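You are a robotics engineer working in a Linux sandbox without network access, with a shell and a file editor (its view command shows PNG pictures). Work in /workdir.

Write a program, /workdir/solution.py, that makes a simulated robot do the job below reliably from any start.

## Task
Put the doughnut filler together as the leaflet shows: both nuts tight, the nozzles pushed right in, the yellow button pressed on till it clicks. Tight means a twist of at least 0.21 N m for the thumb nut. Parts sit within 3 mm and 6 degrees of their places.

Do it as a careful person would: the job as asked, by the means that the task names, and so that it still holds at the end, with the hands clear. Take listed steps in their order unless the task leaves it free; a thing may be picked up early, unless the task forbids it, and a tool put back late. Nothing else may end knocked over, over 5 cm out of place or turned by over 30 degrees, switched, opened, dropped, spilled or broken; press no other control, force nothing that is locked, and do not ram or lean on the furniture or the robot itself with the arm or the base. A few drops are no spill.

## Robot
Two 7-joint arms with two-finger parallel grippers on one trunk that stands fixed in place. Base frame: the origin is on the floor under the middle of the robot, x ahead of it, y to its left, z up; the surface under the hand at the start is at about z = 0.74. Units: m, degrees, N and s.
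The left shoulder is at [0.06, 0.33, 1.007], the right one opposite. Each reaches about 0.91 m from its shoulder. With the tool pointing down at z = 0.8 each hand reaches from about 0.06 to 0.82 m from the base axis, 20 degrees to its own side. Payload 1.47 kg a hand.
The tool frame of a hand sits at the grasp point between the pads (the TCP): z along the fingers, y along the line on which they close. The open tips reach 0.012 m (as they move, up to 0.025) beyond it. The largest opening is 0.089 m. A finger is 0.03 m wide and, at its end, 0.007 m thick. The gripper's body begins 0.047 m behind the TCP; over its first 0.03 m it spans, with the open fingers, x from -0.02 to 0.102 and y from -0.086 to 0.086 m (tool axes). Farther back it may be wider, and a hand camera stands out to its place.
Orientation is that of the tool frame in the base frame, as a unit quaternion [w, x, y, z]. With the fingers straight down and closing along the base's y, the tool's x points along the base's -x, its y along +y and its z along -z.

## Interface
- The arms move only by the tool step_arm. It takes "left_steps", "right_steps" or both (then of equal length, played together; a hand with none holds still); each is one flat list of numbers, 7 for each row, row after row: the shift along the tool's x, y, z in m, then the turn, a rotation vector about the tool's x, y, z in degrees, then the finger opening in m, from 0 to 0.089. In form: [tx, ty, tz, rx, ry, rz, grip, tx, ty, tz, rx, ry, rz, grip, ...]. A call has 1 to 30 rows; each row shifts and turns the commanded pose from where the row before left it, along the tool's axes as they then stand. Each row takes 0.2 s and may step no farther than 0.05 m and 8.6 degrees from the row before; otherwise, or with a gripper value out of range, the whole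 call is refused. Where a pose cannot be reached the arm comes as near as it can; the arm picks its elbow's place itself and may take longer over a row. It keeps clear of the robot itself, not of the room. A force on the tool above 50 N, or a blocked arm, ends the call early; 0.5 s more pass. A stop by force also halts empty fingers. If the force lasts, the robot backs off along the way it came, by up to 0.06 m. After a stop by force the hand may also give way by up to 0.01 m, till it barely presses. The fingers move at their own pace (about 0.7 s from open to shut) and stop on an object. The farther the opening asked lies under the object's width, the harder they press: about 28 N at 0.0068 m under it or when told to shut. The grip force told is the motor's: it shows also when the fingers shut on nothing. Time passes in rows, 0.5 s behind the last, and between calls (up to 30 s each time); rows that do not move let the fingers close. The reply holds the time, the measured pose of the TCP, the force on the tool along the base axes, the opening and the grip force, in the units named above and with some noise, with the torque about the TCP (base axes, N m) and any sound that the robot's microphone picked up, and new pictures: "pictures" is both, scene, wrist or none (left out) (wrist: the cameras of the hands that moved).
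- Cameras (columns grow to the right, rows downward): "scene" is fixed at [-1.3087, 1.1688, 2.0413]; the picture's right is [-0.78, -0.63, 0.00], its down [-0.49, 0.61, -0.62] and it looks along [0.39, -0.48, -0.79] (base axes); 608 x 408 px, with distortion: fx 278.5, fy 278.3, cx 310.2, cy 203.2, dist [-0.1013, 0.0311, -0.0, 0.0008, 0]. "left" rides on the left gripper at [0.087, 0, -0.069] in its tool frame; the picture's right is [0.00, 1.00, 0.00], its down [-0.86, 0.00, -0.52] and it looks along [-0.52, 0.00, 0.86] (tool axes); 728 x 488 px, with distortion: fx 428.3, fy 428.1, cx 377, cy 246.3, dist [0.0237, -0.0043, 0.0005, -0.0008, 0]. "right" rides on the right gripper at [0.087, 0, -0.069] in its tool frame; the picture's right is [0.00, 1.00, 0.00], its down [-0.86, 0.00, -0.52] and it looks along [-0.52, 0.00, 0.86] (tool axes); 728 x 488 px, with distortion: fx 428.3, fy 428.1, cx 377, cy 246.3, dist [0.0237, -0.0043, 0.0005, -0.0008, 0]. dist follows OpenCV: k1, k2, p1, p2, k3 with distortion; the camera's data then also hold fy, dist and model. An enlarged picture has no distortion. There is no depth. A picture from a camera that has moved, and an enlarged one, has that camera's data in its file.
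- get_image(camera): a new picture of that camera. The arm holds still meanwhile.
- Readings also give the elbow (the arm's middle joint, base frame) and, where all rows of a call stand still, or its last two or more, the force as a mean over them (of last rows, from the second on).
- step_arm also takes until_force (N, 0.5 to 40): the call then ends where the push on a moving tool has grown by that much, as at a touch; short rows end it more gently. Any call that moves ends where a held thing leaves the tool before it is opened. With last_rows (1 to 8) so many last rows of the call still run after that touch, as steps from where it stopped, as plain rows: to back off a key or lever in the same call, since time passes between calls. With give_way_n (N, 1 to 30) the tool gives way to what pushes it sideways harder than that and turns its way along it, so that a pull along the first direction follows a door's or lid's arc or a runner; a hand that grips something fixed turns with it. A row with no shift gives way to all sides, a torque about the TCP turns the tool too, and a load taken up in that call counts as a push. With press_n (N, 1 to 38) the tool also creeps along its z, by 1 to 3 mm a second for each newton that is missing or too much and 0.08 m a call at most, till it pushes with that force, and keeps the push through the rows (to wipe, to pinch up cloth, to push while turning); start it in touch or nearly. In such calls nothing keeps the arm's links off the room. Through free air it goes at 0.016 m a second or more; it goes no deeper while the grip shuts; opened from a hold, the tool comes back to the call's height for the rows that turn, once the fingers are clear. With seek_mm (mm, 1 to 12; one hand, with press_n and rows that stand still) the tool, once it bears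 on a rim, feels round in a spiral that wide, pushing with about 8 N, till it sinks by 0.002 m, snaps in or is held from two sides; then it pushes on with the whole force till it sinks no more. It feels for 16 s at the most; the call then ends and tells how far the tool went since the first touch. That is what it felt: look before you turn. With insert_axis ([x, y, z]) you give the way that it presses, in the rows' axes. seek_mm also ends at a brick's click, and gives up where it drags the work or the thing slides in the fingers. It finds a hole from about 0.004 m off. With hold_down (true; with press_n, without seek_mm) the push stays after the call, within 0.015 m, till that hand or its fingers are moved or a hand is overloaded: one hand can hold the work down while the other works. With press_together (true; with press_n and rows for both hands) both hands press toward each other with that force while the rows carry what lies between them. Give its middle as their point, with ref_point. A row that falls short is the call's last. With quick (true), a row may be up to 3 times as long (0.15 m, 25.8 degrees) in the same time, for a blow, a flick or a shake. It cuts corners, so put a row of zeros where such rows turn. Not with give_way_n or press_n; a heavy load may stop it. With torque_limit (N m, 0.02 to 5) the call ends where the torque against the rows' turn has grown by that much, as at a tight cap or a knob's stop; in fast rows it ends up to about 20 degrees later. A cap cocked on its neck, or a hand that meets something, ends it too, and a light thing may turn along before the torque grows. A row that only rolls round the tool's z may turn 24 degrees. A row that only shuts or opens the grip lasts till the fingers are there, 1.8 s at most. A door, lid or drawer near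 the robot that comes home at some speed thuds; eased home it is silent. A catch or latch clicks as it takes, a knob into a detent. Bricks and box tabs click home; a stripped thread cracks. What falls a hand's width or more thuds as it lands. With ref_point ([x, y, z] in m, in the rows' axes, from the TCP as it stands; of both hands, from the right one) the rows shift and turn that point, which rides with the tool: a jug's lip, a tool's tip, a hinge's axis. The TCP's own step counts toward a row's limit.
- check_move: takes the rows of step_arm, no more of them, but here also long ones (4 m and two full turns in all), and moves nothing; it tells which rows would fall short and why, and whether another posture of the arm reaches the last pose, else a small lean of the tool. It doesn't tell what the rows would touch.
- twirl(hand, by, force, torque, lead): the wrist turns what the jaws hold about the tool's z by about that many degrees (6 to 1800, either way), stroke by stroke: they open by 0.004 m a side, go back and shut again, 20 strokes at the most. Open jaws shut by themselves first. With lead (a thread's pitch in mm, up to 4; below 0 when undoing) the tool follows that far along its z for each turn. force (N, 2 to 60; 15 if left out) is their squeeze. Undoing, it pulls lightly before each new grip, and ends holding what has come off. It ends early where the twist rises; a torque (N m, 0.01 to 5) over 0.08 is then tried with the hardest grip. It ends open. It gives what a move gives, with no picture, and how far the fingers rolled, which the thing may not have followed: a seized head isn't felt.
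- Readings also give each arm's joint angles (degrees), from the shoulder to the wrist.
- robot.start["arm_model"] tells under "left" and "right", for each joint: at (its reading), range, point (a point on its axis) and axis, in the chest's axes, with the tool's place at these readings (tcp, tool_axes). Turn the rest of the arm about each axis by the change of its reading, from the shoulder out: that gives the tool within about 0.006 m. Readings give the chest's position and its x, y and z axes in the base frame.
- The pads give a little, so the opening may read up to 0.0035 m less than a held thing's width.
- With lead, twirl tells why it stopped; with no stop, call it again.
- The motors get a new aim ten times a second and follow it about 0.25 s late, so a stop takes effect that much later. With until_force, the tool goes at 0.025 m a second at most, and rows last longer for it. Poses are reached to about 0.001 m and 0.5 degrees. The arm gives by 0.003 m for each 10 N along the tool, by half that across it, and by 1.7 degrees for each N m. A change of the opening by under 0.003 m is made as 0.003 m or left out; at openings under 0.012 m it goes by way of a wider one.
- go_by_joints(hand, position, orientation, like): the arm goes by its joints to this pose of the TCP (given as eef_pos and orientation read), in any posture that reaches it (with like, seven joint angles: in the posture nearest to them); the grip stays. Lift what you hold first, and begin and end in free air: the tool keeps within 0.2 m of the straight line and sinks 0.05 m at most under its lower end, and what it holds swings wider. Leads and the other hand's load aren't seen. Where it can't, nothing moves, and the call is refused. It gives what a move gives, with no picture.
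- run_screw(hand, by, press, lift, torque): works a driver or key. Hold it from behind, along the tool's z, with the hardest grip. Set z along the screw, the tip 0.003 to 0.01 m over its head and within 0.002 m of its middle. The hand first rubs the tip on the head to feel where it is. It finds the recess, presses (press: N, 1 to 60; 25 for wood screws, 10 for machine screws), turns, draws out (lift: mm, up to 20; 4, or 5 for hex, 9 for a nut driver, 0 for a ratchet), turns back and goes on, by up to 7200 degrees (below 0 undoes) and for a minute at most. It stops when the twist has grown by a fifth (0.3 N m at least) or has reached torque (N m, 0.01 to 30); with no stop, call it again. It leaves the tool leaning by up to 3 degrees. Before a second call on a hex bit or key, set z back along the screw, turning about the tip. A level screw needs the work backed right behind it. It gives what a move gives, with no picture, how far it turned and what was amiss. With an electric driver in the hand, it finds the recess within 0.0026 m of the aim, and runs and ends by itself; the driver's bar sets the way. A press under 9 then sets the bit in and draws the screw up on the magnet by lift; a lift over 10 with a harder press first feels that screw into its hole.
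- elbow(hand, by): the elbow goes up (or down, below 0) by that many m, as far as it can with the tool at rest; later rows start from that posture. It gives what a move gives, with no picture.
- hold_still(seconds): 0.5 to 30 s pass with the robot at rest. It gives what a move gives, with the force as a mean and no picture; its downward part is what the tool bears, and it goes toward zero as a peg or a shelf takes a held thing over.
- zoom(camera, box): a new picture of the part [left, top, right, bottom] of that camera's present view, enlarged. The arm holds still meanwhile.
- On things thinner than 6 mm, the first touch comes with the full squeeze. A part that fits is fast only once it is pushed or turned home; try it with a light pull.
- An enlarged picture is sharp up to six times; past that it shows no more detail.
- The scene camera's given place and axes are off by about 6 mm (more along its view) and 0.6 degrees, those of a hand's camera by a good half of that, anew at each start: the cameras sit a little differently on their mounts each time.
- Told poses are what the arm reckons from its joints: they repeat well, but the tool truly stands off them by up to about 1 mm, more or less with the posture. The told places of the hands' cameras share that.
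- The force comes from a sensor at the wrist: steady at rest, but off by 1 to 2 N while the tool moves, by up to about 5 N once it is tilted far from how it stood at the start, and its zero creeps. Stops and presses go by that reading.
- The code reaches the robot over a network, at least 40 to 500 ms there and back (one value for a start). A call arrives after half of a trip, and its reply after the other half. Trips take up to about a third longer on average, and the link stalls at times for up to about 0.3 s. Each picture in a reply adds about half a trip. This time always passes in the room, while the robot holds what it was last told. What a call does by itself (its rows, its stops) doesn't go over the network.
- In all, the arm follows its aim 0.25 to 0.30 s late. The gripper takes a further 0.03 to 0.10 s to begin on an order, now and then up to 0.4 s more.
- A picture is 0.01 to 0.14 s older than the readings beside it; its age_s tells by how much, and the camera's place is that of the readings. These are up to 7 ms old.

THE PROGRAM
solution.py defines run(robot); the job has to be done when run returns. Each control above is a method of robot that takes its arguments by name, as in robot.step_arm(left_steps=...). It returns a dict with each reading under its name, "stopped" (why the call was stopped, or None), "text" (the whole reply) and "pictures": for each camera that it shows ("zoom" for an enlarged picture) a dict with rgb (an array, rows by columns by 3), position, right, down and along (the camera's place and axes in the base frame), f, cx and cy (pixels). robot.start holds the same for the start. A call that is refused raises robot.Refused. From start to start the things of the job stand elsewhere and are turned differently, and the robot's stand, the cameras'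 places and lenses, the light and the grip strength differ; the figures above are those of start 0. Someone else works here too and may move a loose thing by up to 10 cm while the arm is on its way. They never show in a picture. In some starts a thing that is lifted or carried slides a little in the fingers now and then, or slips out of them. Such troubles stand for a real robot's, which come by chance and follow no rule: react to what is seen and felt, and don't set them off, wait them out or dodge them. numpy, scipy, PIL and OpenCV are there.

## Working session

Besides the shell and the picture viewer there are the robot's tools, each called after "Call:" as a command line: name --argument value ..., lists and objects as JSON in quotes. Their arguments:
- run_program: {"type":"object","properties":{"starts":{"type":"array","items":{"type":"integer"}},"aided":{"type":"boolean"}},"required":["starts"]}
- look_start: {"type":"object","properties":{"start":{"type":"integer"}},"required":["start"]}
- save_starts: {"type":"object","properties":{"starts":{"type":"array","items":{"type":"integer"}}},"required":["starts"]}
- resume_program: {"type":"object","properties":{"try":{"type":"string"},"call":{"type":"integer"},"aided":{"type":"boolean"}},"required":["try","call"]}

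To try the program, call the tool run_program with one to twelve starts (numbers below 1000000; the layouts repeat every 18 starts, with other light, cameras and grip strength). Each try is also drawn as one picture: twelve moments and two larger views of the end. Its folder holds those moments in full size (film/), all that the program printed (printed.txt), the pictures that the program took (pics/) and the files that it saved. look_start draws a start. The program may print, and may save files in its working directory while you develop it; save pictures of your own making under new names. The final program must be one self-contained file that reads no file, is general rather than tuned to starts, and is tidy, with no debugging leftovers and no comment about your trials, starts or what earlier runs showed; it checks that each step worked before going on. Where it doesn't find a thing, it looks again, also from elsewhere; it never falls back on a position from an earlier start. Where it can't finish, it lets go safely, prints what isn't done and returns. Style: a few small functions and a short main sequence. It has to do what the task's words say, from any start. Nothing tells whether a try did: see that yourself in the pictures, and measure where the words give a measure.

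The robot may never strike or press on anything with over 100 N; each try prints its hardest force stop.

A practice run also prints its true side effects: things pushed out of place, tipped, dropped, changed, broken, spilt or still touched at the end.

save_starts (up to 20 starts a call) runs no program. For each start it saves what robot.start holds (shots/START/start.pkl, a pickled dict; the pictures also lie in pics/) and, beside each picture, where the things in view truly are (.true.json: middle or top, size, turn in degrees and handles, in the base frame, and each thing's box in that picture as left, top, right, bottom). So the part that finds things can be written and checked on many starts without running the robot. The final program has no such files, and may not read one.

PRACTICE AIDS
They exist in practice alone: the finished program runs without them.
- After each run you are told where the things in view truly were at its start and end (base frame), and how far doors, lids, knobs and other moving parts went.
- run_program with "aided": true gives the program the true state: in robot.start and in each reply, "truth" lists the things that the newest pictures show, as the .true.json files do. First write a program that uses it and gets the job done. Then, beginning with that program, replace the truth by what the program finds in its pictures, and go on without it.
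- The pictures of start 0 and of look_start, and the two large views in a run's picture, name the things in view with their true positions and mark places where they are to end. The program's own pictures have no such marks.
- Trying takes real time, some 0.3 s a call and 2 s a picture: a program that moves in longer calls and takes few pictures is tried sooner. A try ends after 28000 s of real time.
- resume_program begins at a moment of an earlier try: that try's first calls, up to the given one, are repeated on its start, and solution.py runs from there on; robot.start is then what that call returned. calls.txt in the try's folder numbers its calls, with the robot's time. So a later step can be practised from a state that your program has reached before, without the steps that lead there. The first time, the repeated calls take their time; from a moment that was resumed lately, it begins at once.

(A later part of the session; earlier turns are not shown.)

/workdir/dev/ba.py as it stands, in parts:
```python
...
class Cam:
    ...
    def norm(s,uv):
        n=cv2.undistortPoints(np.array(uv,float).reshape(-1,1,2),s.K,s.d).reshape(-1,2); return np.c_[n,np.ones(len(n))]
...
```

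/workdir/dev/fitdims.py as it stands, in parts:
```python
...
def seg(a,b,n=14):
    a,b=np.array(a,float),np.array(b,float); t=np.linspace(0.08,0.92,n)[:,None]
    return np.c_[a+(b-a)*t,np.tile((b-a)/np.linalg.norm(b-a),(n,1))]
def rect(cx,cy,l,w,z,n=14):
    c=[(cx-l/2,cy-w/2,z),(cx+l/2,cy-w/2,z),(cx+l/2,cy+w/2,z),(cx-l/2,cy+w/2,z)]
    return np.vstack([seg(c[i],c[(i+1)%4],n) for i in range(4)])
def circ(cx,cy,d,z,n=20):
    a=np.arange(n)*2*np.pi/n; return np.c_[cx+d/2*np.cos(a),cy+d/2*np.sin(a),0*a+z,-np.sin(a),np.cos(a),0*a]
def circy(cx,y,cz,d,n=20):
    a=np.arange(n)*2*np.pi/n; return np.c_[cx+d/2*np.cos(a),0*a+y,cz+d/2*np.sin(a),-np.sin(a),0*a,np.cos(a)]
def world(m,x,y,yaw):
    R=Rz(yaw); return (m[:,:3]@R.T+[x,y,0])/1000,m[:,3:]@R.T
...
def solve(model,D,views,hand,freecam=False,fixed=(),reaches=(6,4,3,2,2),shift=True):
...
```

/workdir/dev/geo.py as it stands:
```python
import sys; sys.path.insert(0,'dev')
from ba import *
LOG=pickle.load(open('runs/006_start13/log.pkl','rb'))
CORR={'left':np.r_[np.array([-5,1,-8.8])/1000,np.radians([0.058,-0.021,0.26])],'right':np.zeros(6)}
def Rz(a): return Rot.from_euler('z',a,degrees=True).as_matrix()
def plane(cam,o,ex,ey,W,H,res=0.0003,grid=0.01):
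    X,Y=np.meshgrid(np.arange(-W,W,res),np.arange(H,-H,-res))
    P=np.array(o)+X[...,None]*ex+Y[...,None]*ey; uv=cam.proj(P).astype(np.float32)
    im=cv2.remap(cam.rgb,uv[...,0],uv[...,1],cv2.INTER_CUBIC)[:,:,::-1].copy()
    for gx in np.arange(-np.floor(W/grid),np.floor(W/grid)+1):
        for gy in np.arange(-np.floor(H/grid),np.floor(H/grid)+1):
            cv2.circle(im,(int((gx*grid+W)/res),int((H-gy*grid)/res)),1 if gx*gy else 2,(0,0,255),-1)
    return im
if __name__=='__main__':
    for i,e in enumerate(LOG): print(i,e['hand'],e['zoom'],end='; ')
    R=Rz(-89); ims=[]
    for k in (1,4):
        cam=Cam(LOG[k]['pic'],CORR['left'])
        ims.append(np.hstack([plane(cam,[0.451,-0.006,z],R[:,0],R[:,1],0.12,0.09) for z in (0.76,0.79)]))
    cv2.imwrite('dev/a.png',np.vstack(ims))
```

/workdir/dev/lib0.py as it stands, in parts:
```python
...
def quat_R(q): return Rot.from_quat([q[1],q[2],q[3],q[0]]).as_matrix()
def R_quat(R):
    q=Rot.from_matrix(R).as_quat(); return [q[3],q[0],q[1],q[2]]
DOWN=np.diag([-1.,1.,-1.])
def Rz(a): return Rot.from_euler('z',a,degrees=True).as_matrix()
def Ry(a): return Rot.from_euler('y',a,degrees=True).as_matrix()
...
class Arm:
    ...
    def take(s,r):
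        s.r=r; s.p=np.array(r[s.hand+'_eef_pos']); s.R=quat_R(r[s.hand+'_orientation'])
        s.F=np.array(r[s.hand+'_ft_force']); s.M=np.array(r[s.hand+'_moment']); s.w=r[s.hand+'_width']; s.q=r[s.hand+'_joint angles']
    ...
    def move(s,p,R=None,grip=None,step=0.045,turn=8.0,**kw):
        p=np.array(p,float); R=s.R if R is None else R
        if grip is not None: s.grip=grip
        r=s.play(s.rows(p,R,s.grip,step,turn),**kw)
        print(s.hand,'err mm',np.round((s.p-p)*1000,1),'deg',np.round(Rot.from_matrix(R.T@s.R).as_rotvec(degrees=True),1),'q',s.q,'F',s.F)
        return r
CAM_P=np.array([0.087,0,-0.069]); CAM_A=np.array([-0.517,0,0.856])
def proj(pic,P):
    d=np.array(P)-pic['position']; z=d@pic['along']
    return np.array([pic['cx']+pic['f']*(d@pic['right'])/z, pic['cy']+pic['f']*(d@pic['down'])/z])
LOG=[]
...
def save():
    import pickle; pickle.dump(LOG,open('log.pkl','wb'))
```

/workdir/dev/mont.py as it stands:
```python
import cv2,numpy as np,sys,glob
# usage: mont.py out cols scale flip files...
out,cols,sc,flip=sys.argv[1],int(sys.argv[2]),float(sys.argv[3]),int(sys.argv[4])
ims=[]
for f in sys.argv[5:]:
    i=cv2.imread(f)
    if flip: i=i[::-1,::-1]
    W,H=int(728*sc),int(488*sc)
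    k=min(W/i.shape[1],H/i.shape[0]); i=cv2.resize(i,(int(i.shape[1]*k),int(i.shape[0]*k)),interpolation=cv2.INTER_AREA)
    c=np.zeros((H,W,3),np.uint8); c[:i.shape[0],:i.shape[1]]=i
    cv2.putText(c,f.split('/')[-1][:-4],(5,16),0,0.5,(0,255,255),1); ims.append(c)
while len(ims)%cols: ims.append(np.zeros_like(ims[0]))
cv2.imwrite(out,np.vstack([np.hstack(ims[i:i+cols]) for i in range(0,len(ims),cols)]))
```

View /workdir/dev/a.png

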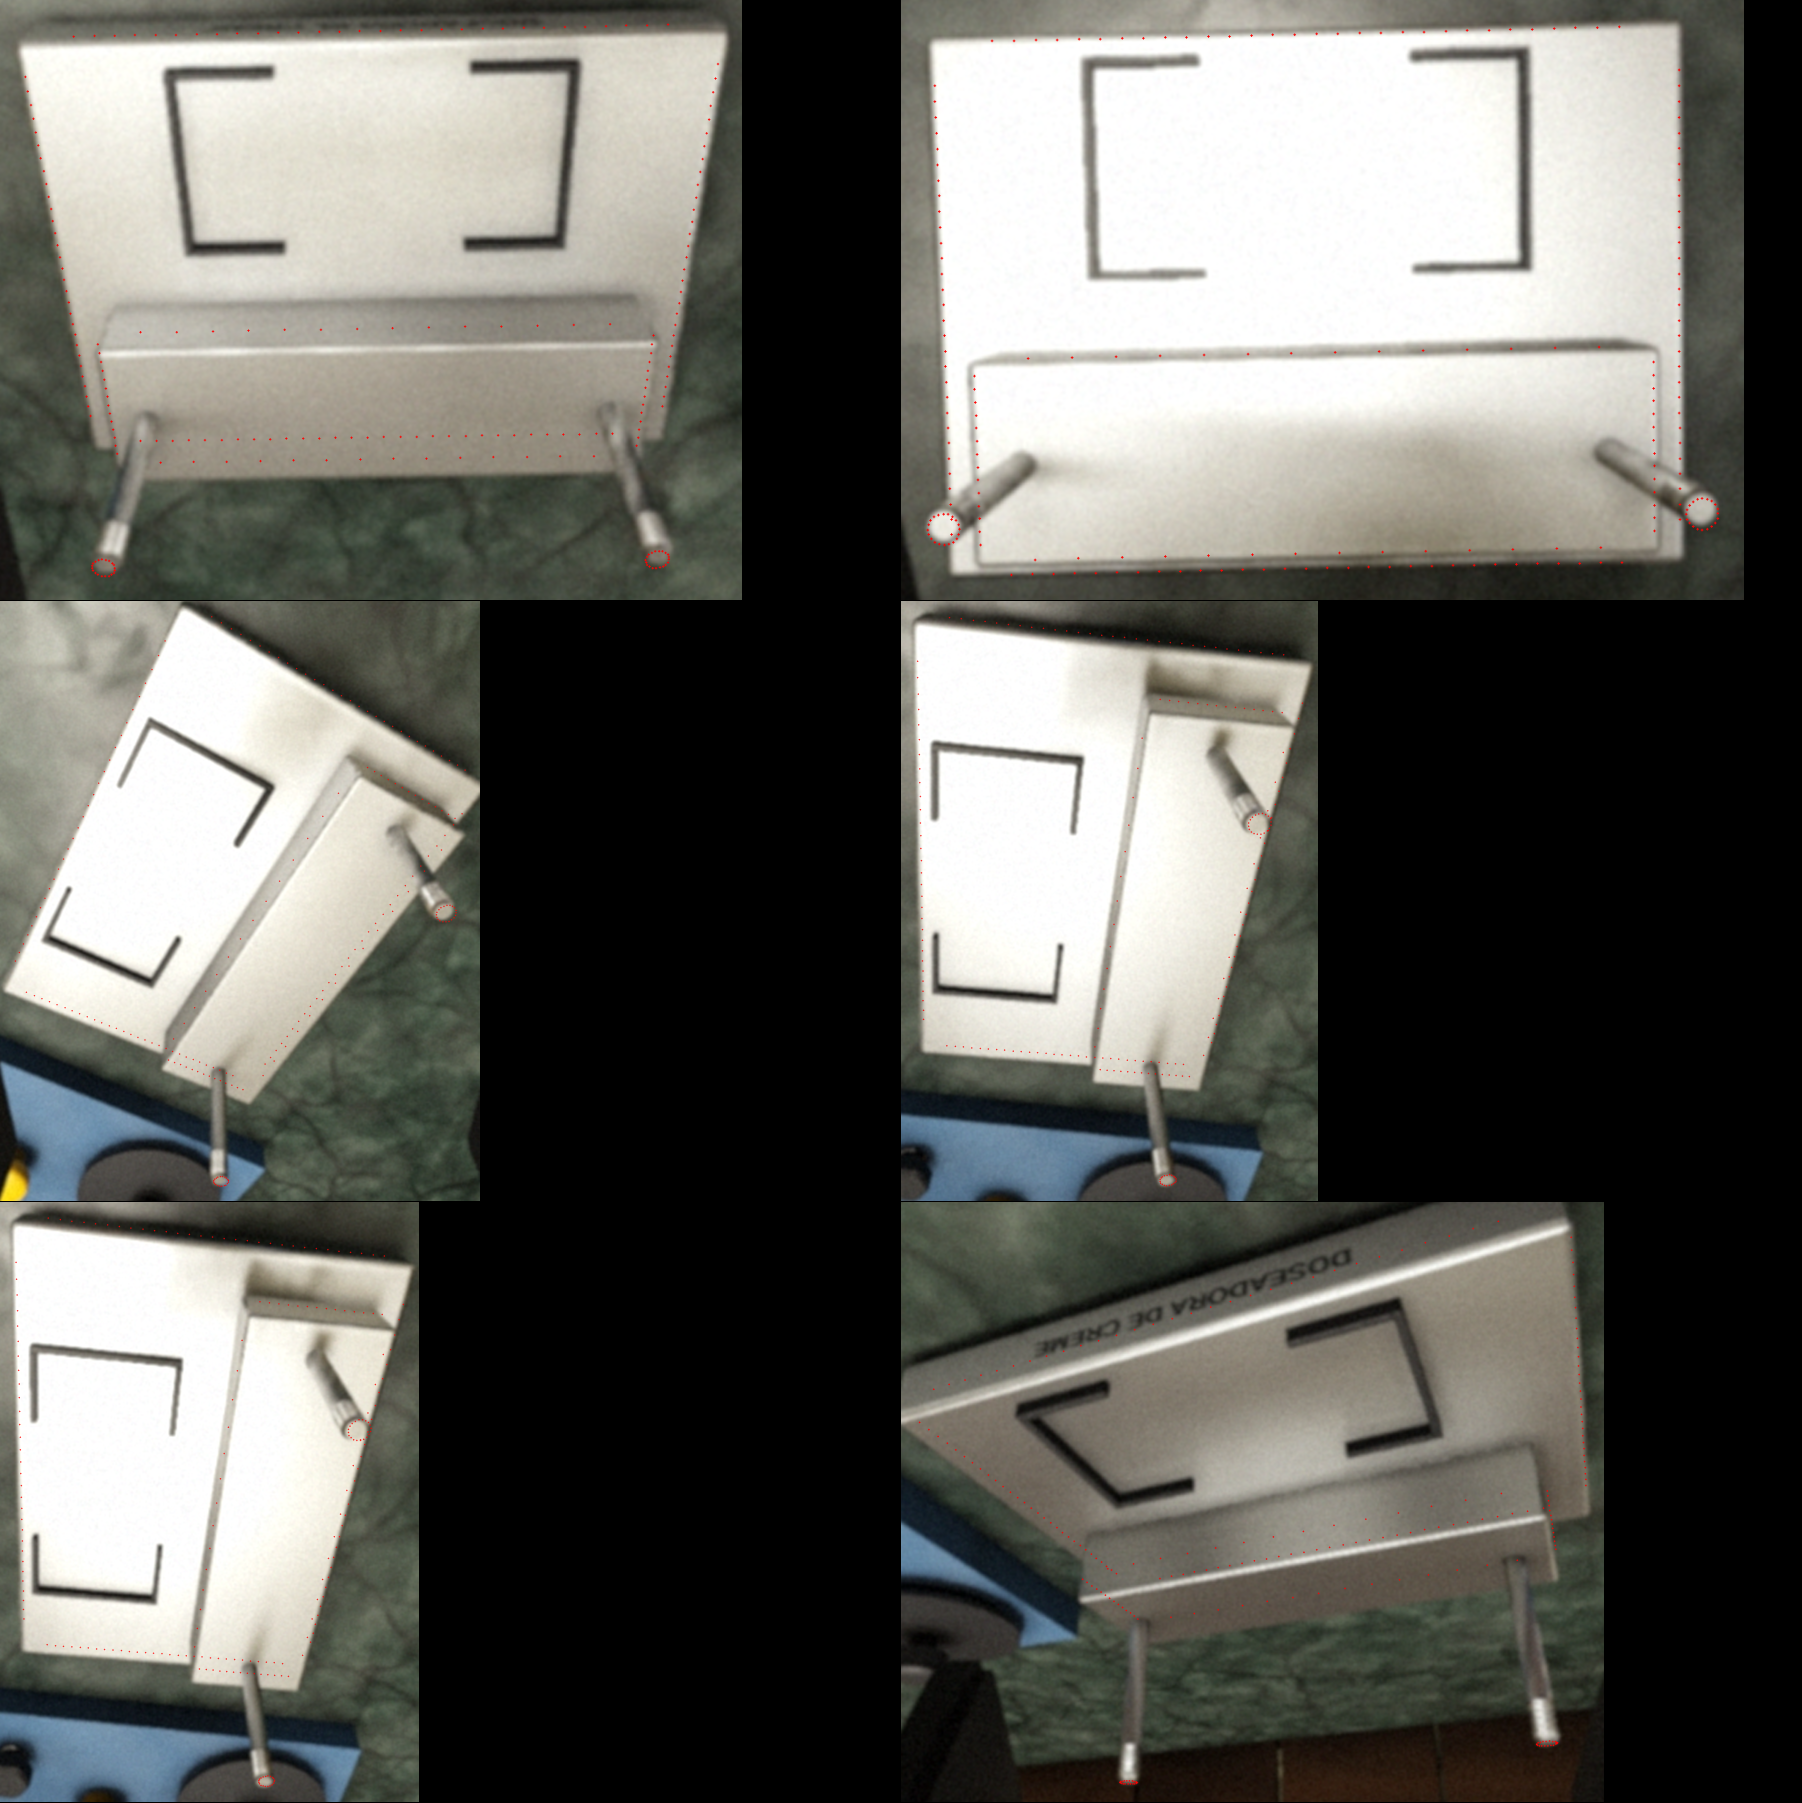

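```bash
cd /workdir; cat > dev/f2.py <<'E'
import sys; sys.path.insert(0,'dev')
from fitdims import *
def base(d):
    L,W,h=d['L'],d['W'],d['h1']
    m=[seg([-L/2,-W/2,h],[L/2,-W/2,h],30),seg([-L/2,-W/2,h],[-L/2,0.02,h],20),seg([L/2,-W/2,h],[L/2,0.02,h],20)]
    m+=[rect(0,d['yc'],d['l'],d['w'],d['h2']),circ(d['sx'],d['yc'],d['sd'],d['h3']),circ(-d['sx'],d['yc'],d['sd'],d['h3'])]
    return world(np.vstack(m),d['x'],d['y'],d['yaw'])
D=dict(x=451,y=-6,yaw=-89,L=219,W=159,h1=763,yc=40,l=184,w=56,h2=795,sx=78,sd=6.5,h3=867)
solve(base,D,[0,1,2,3,4,5,6,7,8],'left',False,reaches=(3,2,2,2))
def blk(d):
    z=d['z']; m=[rect(0,0,d['L'],d['W'],z),circ(d['s1'],0,d['d1'],z),circ(d['s2'],0,d['d2'],z),circ(d['s3'],0,d['d3'],z),circ(d['s4'],0,d['d4'],z)]
    if 'pz' in d: m+=[circy(d['p1'],-d['W']/2,d['pz'],d['pd']),circy(d['p2'],-d['W']/2,d['pz'],d['pd'])]
    if 'cz' in d: m[2]=circ(d['s2'],0,d['d2'],d['cz']); m.append(circ(d['s2'],0,d['cd'],d['cz']))
    return world(np.vstack(m),d['x'],d['y'],d['yaw'])
r=(3,2,2,2)
solve(blk,dict(x=560,y=329,yaw=-90.6,L=184,W=56,z=804,s1=-78,d1=9,s2=-34,d2=21,s3=40,d3=27,s4=78,d4=9),[9,10,17,19],'left',reaches=r)
solve(blk,dict(x=372,y=332,yaw=-90.6,L=184,W=52,z=773,s1=-78,d1=9,s2=-34,d2=21,s3=40,d3=27,s4=78,d4=9),[11,13,14],'left',reaches=r)
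solve(blk,dict(x=464,y=331,yaw=-90.6,L=184,W=56,z=778,s1=-78,d1=9,s2=-34,d2=27,s3=40,d3=27,s4=78,d4=9,cz=794,cd=36),[9,11,12,14],'left',reaches=r)
solve(blk,dict(x=560,y=329,yaw=-90.6,L=184,W=56,z=804,s1=-78,d1=9,s2=-34,d2=21,s3=40,d3=27,s4=78,d4=9,p1=-32,p2=32,pz=776,pd=10),[10,12,14,11],'left',reaches=r)
E
python3 dev/f2.py
```

```text
{'x': 450.6, 'y': -5.88, 'yaw': -88.96, 'L': 217.21, 'W': 158.88, 'h1': 766.15, 'yc': 39.25, 'l': 182.48, 'w': 54.08, 'h2': 798.22, 'sx': 78.15, 'sd': 6.12, 'h3': 866.48} cam [-5.    1.   -8.8   0.06 -0.02  0.26] med 0.19
  shifts [-0.3 -0.4  0.9 -0.3  0.3  1.1 -0.3  0.3  0.5 -0.  -0.3 -1.   0.  -0.
 -0.  -0.2  0.6  0.1 -0.1  0.7  0.   2.  -0.7 -0.7  3.  -0.5 -1.1]
{'x': 559.65, 'y': 329.02, 'yaw': -90.93, 'L': 183.96, 'W': 56.1, 'z': 803.48, 's1': -77.88, 'd1': 9.07, 's2': -34.0, 'd2': 20.68, 's3': 39.81, 'd3': 26.69, 's4': 77.79, 'd4': 8.81} cam [-5.    1.   -8.8   0.06 -0.02  0.26] med 0.08
  shifts [ 0.1 -0.1 -0.1 -0.   0.   0.2 -0.   0.  -0.1 -0.   0.  -0.1]
{'x': 371.66, 'y': 331.94, 'yaw': -90.94, 'L': 184.15, 'W': 52.37, 'z': 772.46, 's1': -77.86, 'd1': 8.59, 's2': -33.94, 'd2': 20.22, 's3': 39.84, 'd3': 26.65, 's4': 77.85, 'd4': 8.5} cam [-5.    1.   -8.8   0.06 -0.02  0.26] med 0.08
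  shifts [-0.1 -0.2 -0.   0.2  0.1 -0.1 -0.1  0.1  0.1]
{'x': 463.75, 'y': 330.54, 'yaw': -90.96, 'L': 184.13, 'W': 56.43, 'z': 777.3, 's1': -77.91, 'd1': 8.37, 's2': -33.95, 'd2': 26.8, 's3': 39.89, 'd3': 26.47, 's4': 77.86, 'd4': 8.47, 'cz': 793.0, 'cd': 35.31} cam [-5.    1.   -8.8   0.06 -0.02  0.26] med 0.16
  shifts [-0.  -0.1 -0.2  0.2  0.  -0.4 -0.  -0.1  0.5 -0.2  0.2  0.1]
{'x': 559.86, 'y': 328.96, 'yaw': -90.92, 'L': 184.43, 'W': 56.35, 'z': 802.84, 's1': -78.11, 'd1': 8.9, 's2': -34.04, 'd2': 20.49, 's3': 40.01, 'd3': 26.58, 's4': 77.97, 'd4': 8.63, 'p1': -31.92, 'p2': 31.99, 'pz': 775.61, 'pd': 9.62} cam [-5.    1.   -8.8   0.06 -0.02  0.26] med 0.17
  shifts [-0.3 -0.   0.   0.2 -0.1  0.2 -0.1  0.2 -0.1  0.1 -0.1 -0.1]
```

View /workdir/dev/a.png

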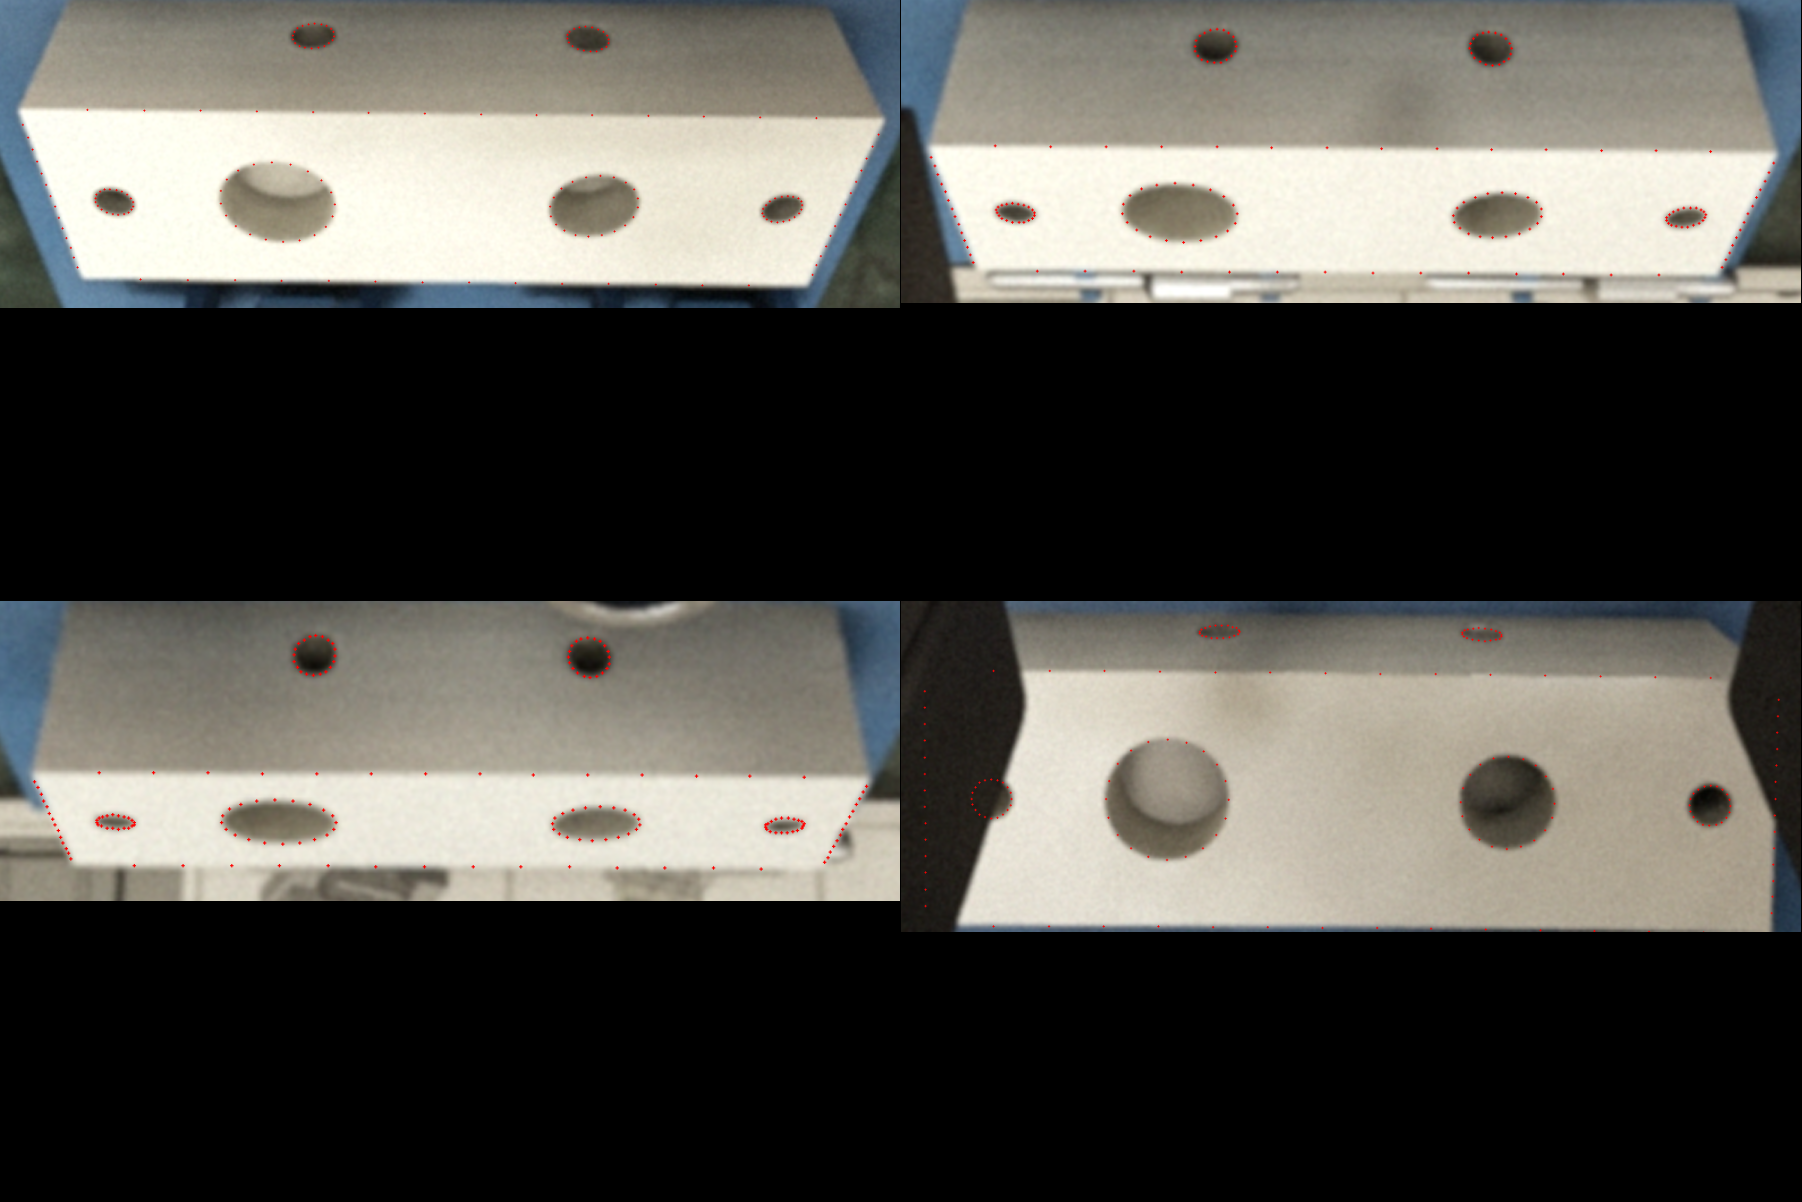

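```bash
cd /workdir; cat > dev/kin.py <<'E'
import numpy as np,pickle,json
from scipy.spatial.transform import Rotation as Rot
np.set_printoptions(precision=4,suppress=True,linewidth=200)
def chain(m,q):
    T=np.eye(4); pts=[];axs=[]
    for a,p,ax,qq in zip(m['at'],m['point'],m['axis'],q):
        ax=np.array(ax)/np.linalg.norm(ax); p=np.array(p)
        pts.append(T[:3,:3]@p+T[:3,3]); axs.append(T[:3,:3]@ax)
        R=Rot.from_rotvec(ax*np.radians(qq-a)).as_matrix(); S=np.eye(4); S[:3,:3]=R; S[:3,3]=p-R@p; T=T@S
    return np.array(pts),np.array(axs),T[:3,:3]@m['tcp']+T[:3,3],T[:3,:3]@np.array(m['tool_axes']).T
if __name__=='__main__':
    for s in (0,4,13):
        st=pickle.load(open(f'shots/{s}/start.pkl','rb'))
        for h in ('left','right'):
            p,a,t,R=chain(st['arm_model'][h],np.zeros(7)); print(s,h); print(np.c_[p,a]); print(t,R.ravel())
    for s in range(18):
        st=pickle.load(open(f'shots/{s}/start.pkl','rb')); print(s,st['left_joint angles'],st['left_elbow'],st['right_joint angles'],st['right_elbow'])
E
python3 dev/kin.py
```

```text
0 left
[[ 0.06    0.33    0.      0.      0.     -1.    ]
 [ 0.06    0.33    0.      0.      1.      0.    ]
 [ 0.06    0.33    0.293  -0.      0.     -1.    ]
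 [ 0.1125  0.33    0.293   0.      1.      0.    ]
 [ 0.035   0.33    0.6355 -0.0001  0.0001 -1.    ]
 [ 0.035   0.33    0.6355 -0.      1.      0.0001]
 [-0.041   0.33    0.7326 -0.0001  0.     -1.    ]]
[-0.0411  0.3299  0.8824] [-1.      0.      0.0001 -0.     -1.     -0.      0.0001 -0.      1.    ]
0 right
[[ 0.06   -0.33    0.      0.      0.      1.    ]
 [ 0.06   -0.33    0.     -0.      1.      0.    ]
 [ 0.06   -0.33    0.293   0.      0.      1.    ]
 [ 0.1126 -0.33    0.293  -0.0001  1.     -0.    ]
 [ 0.035  -0.33    0.6355 -0.0001  0.0001  1.    ]
 [ 0.035  -0.33    0.6355 -0.0002  1.     -0.    ]
 [-0.0409 -0.3301  0.7325  0.     -0.      1.    ]]
[-0.0408 -0.3301  0.8823] [-1.      0.0001  0.     -0.0001 -1.     -0.      0.     -0.      1.    ]
4 left
[[ 0.06    0.33    0.      0.      0.     -1.    ]
 [ 0.06    0.33    0.     -0.0001  1.      0.    ]
 [ 0.06    0.33    0.293   0.0001 -0.     -1.    ]
 [ 0.1125  0.33    0.293  -0.0002  1.     -0.    ]
 [ 0.035   0.33    0.6355  0.      0.     -1.    ]
 [ 0.035   0.33    0.6355 -0.0001  1.      0.0001]
 [-0.041   0.3299  0.7325  0.0001  0.0001 -1.    ]]
[-0.0411  0.3299  0.8823] [-1.      0.0001 -0.0001 -0.0001 -1.     -0.0001 -0.0001 -0.0001  1.    ]
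4 right
[[ 0.06   -0.33    0.      0.      0.      1.    ]
 [ 0.06   -0.33    0.     -0.0001  1.      0.    ]
 [ 0.06   -0.33    0.293   0.     -0.      1.    ]
 [ 0.1125 -0.33    0.293  -0.0001  1.     -0.    ]
 [ 0.0349 -0.33    0.6355  0.     -0.      1.    ]
 [ 0.0349 -0.33    0.6355 -0.0001  1.      0.    ]
 [-0.0411 -0.33    0.7325  0.0001 -0.0001  1.    ]]
[-0.0411 -0.33    0.8823] [-1.      0.0001  0.0001 -0.0001 -1.     -0.0001  0.0001 -0.0001  1.    ]
13 left
[[ 0.06    0.33    0.      0.      0.     -1.    ]
 [ 0.06    0.33    0.      0.      1.      0.    ]
 [ 0.06    0.33    0.293  -0.      0.     -1.    ]
 [ 0.1125  0.33    0.293   0.0001  1.     -0.    ]
 [ 0.0351  0.3301  0.6355 -0.0001 -0.0001 -1.    ]
 [ 0.0351  0.3301  0.6355  0.0001  1.     -0.    ]
 [-0.041   0.33    0.7325 -0.     -0.     -1.    ]]
[-0.0409  0.3299  0.8823] [-1.     -0.0001  0.      0.0001 -1.      0.      0.      0.      1.    ]
13 right
[[ 0.06   -0.33    0.      0.      0.      1.    ]
 [ 0.06   -0.33    0.     -0.      1.      0.    ]
 [ 0.06   -0.33    0.293   0.0001  0.      1.    ]
 [ 0.1125 -0.33    0.293  -0.      1.     -0.    ]
 [ 0.0351 -0.33    0.6356  0.      0.      1.    ]
 [ 0.0351 -0.33    0.6356  0.0001  1.     -0.0001]
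 [-0.0408 -0.33    0.7325 -0.0001  0.0001  1.    ]]
[-0.0408 -0.3299  0.8823] [-1.     -0.0001 -0.0001  0.0001 -1.      0.0001 -0.0001  0.0001  1.    ]
0 [28.9, 9.7, 12.1, 83.4, -2.0, 87.2, -139.3] [0.1418, 0.272, 1.287] [-71.1, -28.4, 43.5, 121.6, 19.4, 80.3, 145.5] [0.06, -0.218, 1.2828]
1 [32.9, 9.0, 7.5, 96.1, -1.2, 75.0, -139.3] [0.1379, 0.2711, 1.2881] [-60.9, -32.3, 30.6, 118.7, 15.8, 89.9, 145.6] [0.0259, -0.2141, 1.2792]
2 [28.4, -1.8, 3.6, 113.9, 0.1, 67.8, -148.1] [0.097, 0.3069, 1.3009] [-61.8, -10.9, 39.5, 108.6, 7.0, 80.0, 155.9] [0.0819, -0.3011, 1.302]
3 [30.4, 9.9, 10.9, 95.3, -1.9, 75.1, -138.3] [0.1421, 0.27, 1.287] [-64.5, -38.3, 42.4, 129.5, 25.0, 81.5, 147.2] [0.0268, -0.1782, 1.2611]
4 [-55.9, -46.1, 23.0, 143.7, 16.6, 80.5, 137.6] [-0.023, 0.171, 1.2451] [44.3, 4.5, 4.7, 90.2, -0.4, 85.2, -131.0] [0.1109, -0.275, 1.2949]
5 [64.6, -18.9, -39.8, 112.7, -12.1, 82.2, -152.0] [0.066, 0.396, 1.2971] [79.4, -32.7, -45.0, 117.8, -22.5, 86.8, -139.3] [0.0729, -0.462, 1.274]
6 [24.9, 9.7, 16.8, 95.2, -2.9, 75.4, -137.8] [0.143, 0.2749, 1.287] [-64.2, -36.6, 29.8, 124.9, 17.2, 88.0, 139.8] [0.0231, -0.194, 1.2689]
7 [-36.4, 7.5, -3.0, 100.0, 0.4, 72.6, 140.5] [0.131, 0.386, 1.2911] [75.4, -40.9, -42.8, 124.3, -26.4, 88.3, -138.8] [0.054, -0.4962, 1.254]
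8 [49.4, -9.1, -20.4, 117.7, -3.2, 70.9, -149.7] [0.0762, 0.34, 1.304] [-53.7, -15.0, 7.9, 110.3, 2.0, 84.5, 133.9] [0.051, -0.3052, 1.3031]
9 [53.5, -32.1, -41.2, 125.6, -20.8, 80.3, -159.5] [0.015, 0.4491, 1.2761] [28.2, 0.1, 5.4, 109.7, 0.0, 70.2, -146.4] [0.105, -0.301, 1.3001]
10 [36.9, -10.9, 2.4, 112.1, 0.5, 78.7, -140.9] [0.056, 0.331, 1.305] [72.4, -46.0, -40.9, 127.2, -28.1, 90.7, -139.0] [0.0381, -0.5151, 1.2389]
11 [42.3, -13.8, -4.2, 111.9, -1.0, 81.8, -141.6] [0.0479, 0.3462, 1.3039] [63.4, -35.4, -48.0, 124.8, -25.6, 81.6, -154.7] [0.032, -0.474, 1.2661]
12 [95.9, -24.9, -70.5, 117.1, -24.6, 73.1, -145.3] [0.12, 0.432, 1.2801] [79.5, -32.4, -44.7, 116.6, -22.2, 87.9, -139.6] [0.0731, -0.46, 1.274]
13 [38.2, 12.7, -11.5, 78.8, 2.6, 88.8, -153.0] [0.156, 0.2671, 1.2809] [76.1, -40.1, -40.9, 117.9, -25.1, 94.3, -139.3] [0.0548, -0.492, 1.257]
14 [39.8, -13.0, -1.6, 110.7, -0.4, 82.3, -141.7] [0.0489, 0.3408, 1.304] [78.2, -43.9, -45.2, 116.0, -29.7, 97.1, -141.7] [0.0609, -0.5099, 1.244]
15 [42.2, -14.1, -4.2, 113.1, -1.0, 81.0, -141.7] [0.0471, 0.3469, 1.304] [-61.3, -41.2, 42.0, 128.6, 26.4, 85.0, 150.3] [0.012, -0.1689, 1.253]
16 [-62.1, -34.2, 30.5, 123.0, 16.6, 87.5, 143.1] [0.0238, 0.2049, 1.2749] [44.7, 4.0, 4.3, 96.4, -0.3, 79.7, -131.0] [0.1089, -0.276, 1.2959]
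17 [37.6, -22.4, -16.0, 124.7, -6.2, 76.9, -155.8] [0.017, 0.3809, 1.297] [85.8, -22.2, -51.0, 114.4, -17.3, 80.3, -139.9] [0.095, -0.4131, 1.2909]
```

```bash
cd /workdir; cat >> dev/lib0.py <<'E'
def rot(axis,a):
    return Rot.from_rotvec(np.multiply.outer(a,np.eye(3)[axis])).as_matrix()
LIM=np.array([[-175,175],[-116,118],[-175,175],[-3,181],[-175,175],[-95,178],[-175,175.]])
def postures(hand,p,R):
    sg=1 if hand=='right' else -1; S=np.array([0.06,-0.33*sg,1.007])
    q7=np.radians(np.tile(np.arange(-174,175,1.0),2)); br=np.repeat([1,-1],len(q7)//2)
    R6=R@np.diag([-1,-1,1])@rot(2,-q7)
    d6=np.einsum('nji,j->ni',R6,p-S)-[-0.076,0,0.247]
    u,f=np.array([0.0525,0,0.293]),np.array([-0.0775,0,0.3425])
    with np.errstate(invalid='ignore'):
        q4=np.arccos(((d6**2).sum(1)-u@u-f@f)/2/np.sqrt((u@u)*(f@f)))+np.arctan2(u[0],u[2])-np.arctan2(f[0],f[2])
        q4=np.nan_to_num(q4,nan=9); d4=rot(1,-q4)@u+f
        q6=np.arctan2(-d6[:,0],d6[:,2])+br*np.arccos(d4[:,2]/np.hypot(d6[:,0],d6[:,2]))
    ok=(q4<9)&np.isfinite(q6); q4,q6,q7,d4,d6,R6=[a[ok] for a in (q4,q6,q7,d4,d6,R6)]
    if not len(q4): return np.zeros((0,7)),np.zeros((0,3)),np.zeros(0)
    d5=np.einsum('nij,nj->ni',rot(1,q6),d6); q5=np.arctan2(-d5[:,1]*d4[:,0],d5[:,0]*d4[:,0])
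    R3=R6@rot(1,-q6)@rot(2,-q5)@rot(1,-q4); e=Rot.from_matrix(R3).as_euler('ZYZ')
    q=np.c_[e,q4,q5,q6,q7]; q2=q.copy(); q2[:,[0,2]]+=np.pi; q2[:,1]*=-1
    q=np.degrees(np.vstack([q,q2]))*[sg,1,sg,1,sg,1,sg]; mid=LIM.mean(1); q=(q-mid+180)%360-180+mid
    el=np.tile(S+R3@u,(2,1)); ok=((q>LIM[:,0])&(q<LIM[:,1])).all(1)
    q,el=q[ok],el[ok]
    cost=(q[:,2]/60)**2+(q[:,4]/60)**2+(np.maximum(0,15-np.minimum(q-LIM[:,0],LIM[:,1]-q))**2).sum(1)/100
    return q,el,cost
def best(hand,p,R):
    q,el,c=postures(hand,np.array(p,float),R)
    return (q[c.argmin()],el[c.argmin()],c.min()) if len(c) else (None,None,np.inf)
def go(arm,p,R):
    q,el,c=best(arm.hand,p,R)
    t0=arm.r['time_s']
    try:
        r=arm.robot.go_by_joints(hand=arm.hand,position=[float(x) for x in p],orientation=[float(x) for x in R_quat(R)],like=[float(x) for x in q]); arm.take(r)
        print(arm.hand,'go',np.round(q,0),'->',arm.q,'err',np.round((arm.p-p)*1000,1),'dt',round(r['time_s']-t0,1),r['stopped'])
    except arm.robot.Refused as e: print('REFUSED',np.round(q,0),e)
def view(arm,P,dist,yaw=0,tilt=0,zooms=(),up=0.0,roll=0):
    R=Rz(yaw)@Ry(tilt)@DOWN@Rz(roll)
    go(arm,np.array(P)-R@(CAM_A*dist)-R@CAM_P,R); snap(arm,zooms)
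def snap(arm,zooms=(),other=None):
    r=arm.robot.hold_still(seconds=0.5); arm.take(r)
    r2=arm.robot.get_image(camera=arm.hand); pic=r2['pictures'][arm.hand]
    LOG.append(dict(hand=arm.hand,pic=pic,p=arm.p,R=arm.R,zoom=False,truth=r2.get('truth'),read={k:v for k,v in r.items() if k!='pictures'}))
    for Q,half in zooms:
        u,v=proj(pic,Q); h=half*pic['f']/((np.array(Q)-pic['position'])@pic['along'])
        box=[int(max(0,u-1.49*h)),int(max(0,v-h)),int(min(727,u+1.49*h)),int(min(487,v+h))]
        try:
            r2=arm.robot.zoom(camera=arm.hand,box=box)
            LOG.append(dict(hand=arm.hand,pic=r2['pictures']['zoom'],p=arm.p,R=arm.R,zoom=True))
        except Exception as e: print('zoom',e)
E
python3 - <<'E'
import sys,pickle,time; sys.path.insert(0,'dev')
from lib0 import *
for s in (0,1,4,13):
    st=pickle.load(open(f'shots/{s}/start.pkl','rb'))
    for h in ('left','right'):
        t=time.time();q,el,c=postures(h,np.array(st[h+'_eef_pos']),quat_R(st[h+'_orientation'])); k=np.abs(q-st[h+'_joint angles']).sum(1).argmin()
        print(st[h+'_joint angles'],np.round(q[k],1),np.round(el[k],3),st[h+'_elbow'],np.round(q[c.argmin()]),round(time.time()-t,3))
E
cat dev/lib0.py > solution.py; cat >> solution.py <<'E'
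def run(robot):
    L=Arm(robot,'left'); Rr=Arm(robot,'right')
    T=np.array([0.50,-0.10,1.0])
    go(L,[0.35,0.35,1.1],Rz(-40)@DOWN)
    for yaw in (0,-90,-180):
        go(Rr,T,Rz(yaw)@DOWN)
        if yaw==0: view(L,T+[0,0,0.06],0.36,-90,-58)
        for g in (0.089,0.05,0.02):
            Rr.move(Rr.p,grip=g); Rr.move(Rr.p); snap(L)
    print(Rr.r['text'])
    r=robot.check_move(right_steps=[0.5,0,0,0,0,0,0.05,0,0,0,0,0,170,0.05]); print(r)
    r=robot.check_move(right_steps=[0,0,0,0,0,170,0.05]); print(r['text'])
    r=robot.check_move(right_steps=[0,0,0,0,0,-170,0.05]); print(r['text'])
    go(Rr,[0.3,-0.5,1.1],Rz(0)@DOWN)
    view(L,[0.75,0.2,0.85],0.40,70,-40)
    view(L,[0.45,0,0.85],0.30,-30,-50,zooms=[([0.49,0.07,0.85],0.025),([0.41,0.06,0.77],0.025)])
    save()
E
```

```text
[28.9, 9.7, 12.1, 83.4, -2.0, 87.2, -139.3] [  26.7    9.7   14.5   83.5   -2.3   87.2 -139. ] [0.143 0.274 1.287] [0.1418, 0.272, 1.287] [  42.    9.   -3.   83.    1.   87. -141.] 0.002
[-71.1, -28.4, 43.5, 121.6, 19.4, 80.3, 145.5] [-70.1 -27.9  43.  121.6  18.8  80.1 146. ] [ 0.059 -0.221  1.284] [0.06, -0.218, 1.2828] [-26. -19.   8. 122.   3.  77. 161.] 0.002
[32.9, 9.0, 7.5, 96.1, -1.2, 75.0, -139.3] [  30.3    9.    10.4   96.    -1.7   75.1 -139. ] [0.139 0.273 1.288] [0.1379, 0.2711, 1.2881] [  38.    9.    2.   96.   -0.   75. -140.] 0.001
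[-60.9, -32.3, 30.6, 118.7, 15.8, 89.9, 145.6] [-60.2 -32.1  30.2 118.6  15.5  89.8 146. ] [ 0.025 -0.215  1.279] [0.0259, -0.2141, 1.2792] [-25. -26.   5. 119.   2.  87. 160.] 0.002
[-55.9, -46.1, 23.0, 143.7, 16.6, 80.5, 137.6] [-55.1 -45.9  22.4 143.7  16.1  80.4 138. ] [-0.025  0.174  1.246] [-0.023, 0.171, 1.2451] [-25. -42.   1. 144.   0.  77. 155.] 0.002
[44.3, 4.5, 4.7, 90.2, -0.4, 85.2, -131.0] [  42.9    4.4    6.2   90.3   -0.5   85.2 -131. ] [ 0.111 -0.275  1.295] [0.1109, -0.275, 1.2949] [  43.    4.    6.   90.   -0.   85. -131.] 0.001
[38.2, 12.7, -11.5, 78.8, 2.6, 88.8, -153.0] [  38.    12.7  -11.2   78.9    2.6   88.8 -153. ] [0.156 0.268 1.282] [0.156, 0.2671, 1.2809] [  26.   12.    3.   79.   -0.   89. -151.] 0.002
[76.1, -40.1, -40.9, 117.9, -25.1, 94.3, -139.3] [  76.7  -40.4  -41.2  117.7  -25.4   94.6 -139. ] [ 0.057 -0.494  1.256] [0.0548, -0.492, 1.257] [  28.  -27.  -11.  119.   -5.   87. -161.] 0.002
```

Call:
run_program --starts '[13]'

```text
start 13: the program crashed; ended at 50 s after 47 calls; force stops 0; side effects: none; picture: runs/007_start13/film.png
truly, at the start (base frame, m): doughnut filler base middle [0.451, -0.006, 0.804], turned -89.0 degrees; drip pan middle [0.289, -0.245, 0.772], turned -91.0 degrees; pump block middle [0.56, 0.329, 0.783], turned -91.0 degrees; green sleeve middle [0.364, -0.376, 0.778], turned -91.0 degrees; gasket middle [0.372, 0.332, 0.771], turned -91.0 degrees; head plate middle [0.464, 0.331, 0.782], turned -91.0 degrees; custard hopper middle [0.519, -0.37, 0.817], turned -91.0 degrees; hopper lid middle [0.522, -0.23, 0.78], turned -91.0 degrees; plunger middle [0.425, -0.328, 0.792], turned -91.0 degrees; filling nozzle middle [0.641, 0.398, 0.779], turned -1.0 degrees;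 filling nozzle middle [0.639, 0.27, 0.779], turned -1.0 degrees; thumb nut middle [0.367, -0.206, 0.77], turned -91.0 degrees; thumb nut middle [0.366, -0.281, 0.77], turned -91.0 degrees; plunger button middle [0.425, -0.248, 0.776], turned -91.0 degrees; drying board middle [0.415, -0.298, 0.751], turned -91.0 degrees; drying board middle [0.5, 0.33, 0.761], turned -91.0 degrees
truly, at the end (base frame, m): doughnut filler base middle [0.451, -0.006, 0.804], turned -89.0 degrees; drip pan middle [0.289, -0.245, 0.772], turned -91.0 degrees; pump block middle [0.56, 0.329, 0.783], turned -91.0 degrees; red valve middle [0.289, -0.375, 0.775], turned -91.0 degrees; green sleeve middle [0.364, -0.376, 0.778], turned -91.0 degrees; gasket middle [0.372, 0.332, 0.771], turned -91.0 degrees; head plate middle [0.464, 0.331, 0.782], turned -91.0 degrees; custard hopper middle [0.519, -0.37, 0.817], turned -91.0 degrees; hopper lid middle [0.522, -0.23, 0.78], turned -91.0 degrees; plunger middle [0.425, -0.328, 0.792], turned -91.0 degrees; filling nozzle middle [0.641, 0.398, 0.779], turned -1.0 degrees; filling nozzle middle [0.639, 0.27, 0.779], turned -1.0 degrees; thumb nut middle [0.367, -0.206, 0.77], turned -91.0 degrees; thumb nut middle [0.366, -0.281, 0.77], turned -91.0 degrees; plunger button middle [0.425, -0.248, 0.776], turned -91.0 degrees; drying board middle [0.5, 0.33, 0.761], turned -91.0 degrees
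 F [ 0.2 -0.1  0.2]
right err mm [0. 0. 0.] deg [0. 0. 0.] q [19.5, 4.1, 8.4, 106.8, -0.7, 69.2, 28.0] F [-0.1 -0.1  0. ]
right err mm [0. 0. 0.] deg [0. 0. 0.] q [19.5, 4.1, 8.4, 106.8, -0.7, 69.2, 28.0] F [ 0.  -0.2 -0.1]
time_s: 45.7
left_eef_pos: [0.5002, 0.1557, 1.1026]
left_orientation: [0.342, 0.619, 0.619, -0.342]
left_ft_force: [-0.2, -1.3, 0.8]
left_mean force: [-0.07, -1.12, 0.78]
left_moment: [0.19, -0.04, 0.03]
left_width: 0.0888
left_grasp_force: 0.1
left_joint angles: [5.5, -6.2, -8.3, 116.9, 57.9, 81.1, 71.1]
left_elbow: [0.0811, 0.336, 1.304]
right_eef_pos: [0.5003, -0.0997, 1.0]
right_orientation: [0.0, 1.0, 0.001, 0.001]
right_ft_force: [0.0, -0.2, -0.1]
right_mean force: [0.02, -0.12, 0.08]
right_moment: [0.02, -0.01, 0.01]
right_width: 0.0196
right_grasp_force: 0.0
right_joint angles: [19.5, 4.1, 8.4, 106.8, -0.7, 69.2, 28.0]
right_elbow: [0.126, -0.2988, 1.2961]
right joints allow a turn about the tool's z of: [140.0, -200.0]
chest position: [0.0001, 0.0001, 1.0071]
chest axes: [[1.0, 0.0, 0.0], [0.0, 1.0, 0.0], [0.0, 0.0, 1.0]]
{'stopped': None, 'text': 'right hand would fall short: row 1, 2 (row 1: the arm is stretched; short by 0.301 m and 0.0 degrees; no clear posture reaches the last pose from here)', 'right hand would fall short': 'row 1, 2 (row 1: the arm is stretched; short by 0.301 m and 0.0 degrees; no clear posture reaches the last pose from here)', 'pictures': {}}
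every row is in reach
every row is in reach
right go [-35. -35.  -0. 126.  -0.  89. 145.] -> [-34.2, -35.1, -0.8, 126.3, -0.4, 89.0, 145.3] err [-0.5 -0.1  0.1] dt 4.7 None
Traceback (most recent call last):
  File "solution.py", line 119, in run
    view(L,[0.75,0.2,0.85],0.40,70,-40)
    ~~~~^^^^^^^^^^^^^^^^^^^^^^^^^^^^^^^
  File "solution.py", line 93, in view
    go(arm,np.array(P)-R@(CAM_A*dist)-R@CAM_P,R); snap(arm,zooms)
    ~~^^^^^^^^^^^^^^^^^^^^^^^^^^^^^^^^^^^^^^^^^^
  File "solution.py", line 88, in go
    r=arm.robot.go_by_joints(hand=arm.hand,position=[float(x) for x in p],orientation=[float(x) for x in R_quat(R)],like=[float(x) for x in q]); arm.take(r)
                                                                                                                                            ^
TypeError: 'NoneType' object is not iterable
```

```bash
cd /workdir; grep -v "err mm" runs/007_start13/printed.txt | head -8; python3 dev/mont.py dev/a.png 3 0.85 1 $(ls runs/007_start13/pics/*.png | tail -n +4 | head -10); cat runs/007_start13/calls.txt | head -20 | tr '\n' ';'
```

```text
left go [ -4. -36.   0. 127.   0.  89. 136.] -> [-6.6, -35.9, 1.7, 127.0, 1.1, 88.9, 134.7] err [ 0.4  0.3 -0.1] dt 6.5 None
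right go [  21.    4.    7.  107.   -1.   69. -152.] -> [31.0, 3.9, -3.6, 106.9, 0.3, 69.1, -152.8] err [-0.2 -0.3 -0.4] dt 8.4 None
left go [  7.  -6.  -9. 117.  58.  81.  71.] -> [5.5, -6.0, -8.3, 116.8, 57.9, 81.1, 71.1] err [ 0.5  0.3 -0.4] dt 4.0 None
right go [ 21.   4.   7. 107.  -1.  69. -62.] -> [32.2, 4.0, -4.6, 106.8, 0.1, 69.1, -62.4] err [ 0.2  0.3 -0.2] dt 3.9 None
right go [ 21.   4.   7. 107.  -1.  69.  28.] -> [19.4, 4.0, 8.5, 106.8, -0.7, 69.2, 28.0] err [0.5 0.2 0. ] dt 3.9 None
time_s: 45.7
left_eef_pos: [0.5002, 0.1557, 1.1026]
left_orientation: [0.342, 0.619, 0.619, -0.342]
1 6.5 s go_by_joints;2 8.4 s go_by_joints;3 10.5 s go_by_joints;4 11.6 s hold_still;5 11.7 s get_image;6 12.6 s step_arm;7 13.4 s step_arm;8 14.5 s hold_still;9 14.6 s get_image;10 15.9 s step_arm;11 16.8 s step_arm;12 17.9 s hold_still;13 18.0 s get_image;14 19.3 s step_arm;15 20.1 s step_arm;16 21.2 s hold_still;17 21.3 s get_image;18 24.0 s go_by_joints;19 25.4 s step_arm;20 26.3 s step_arm;
```

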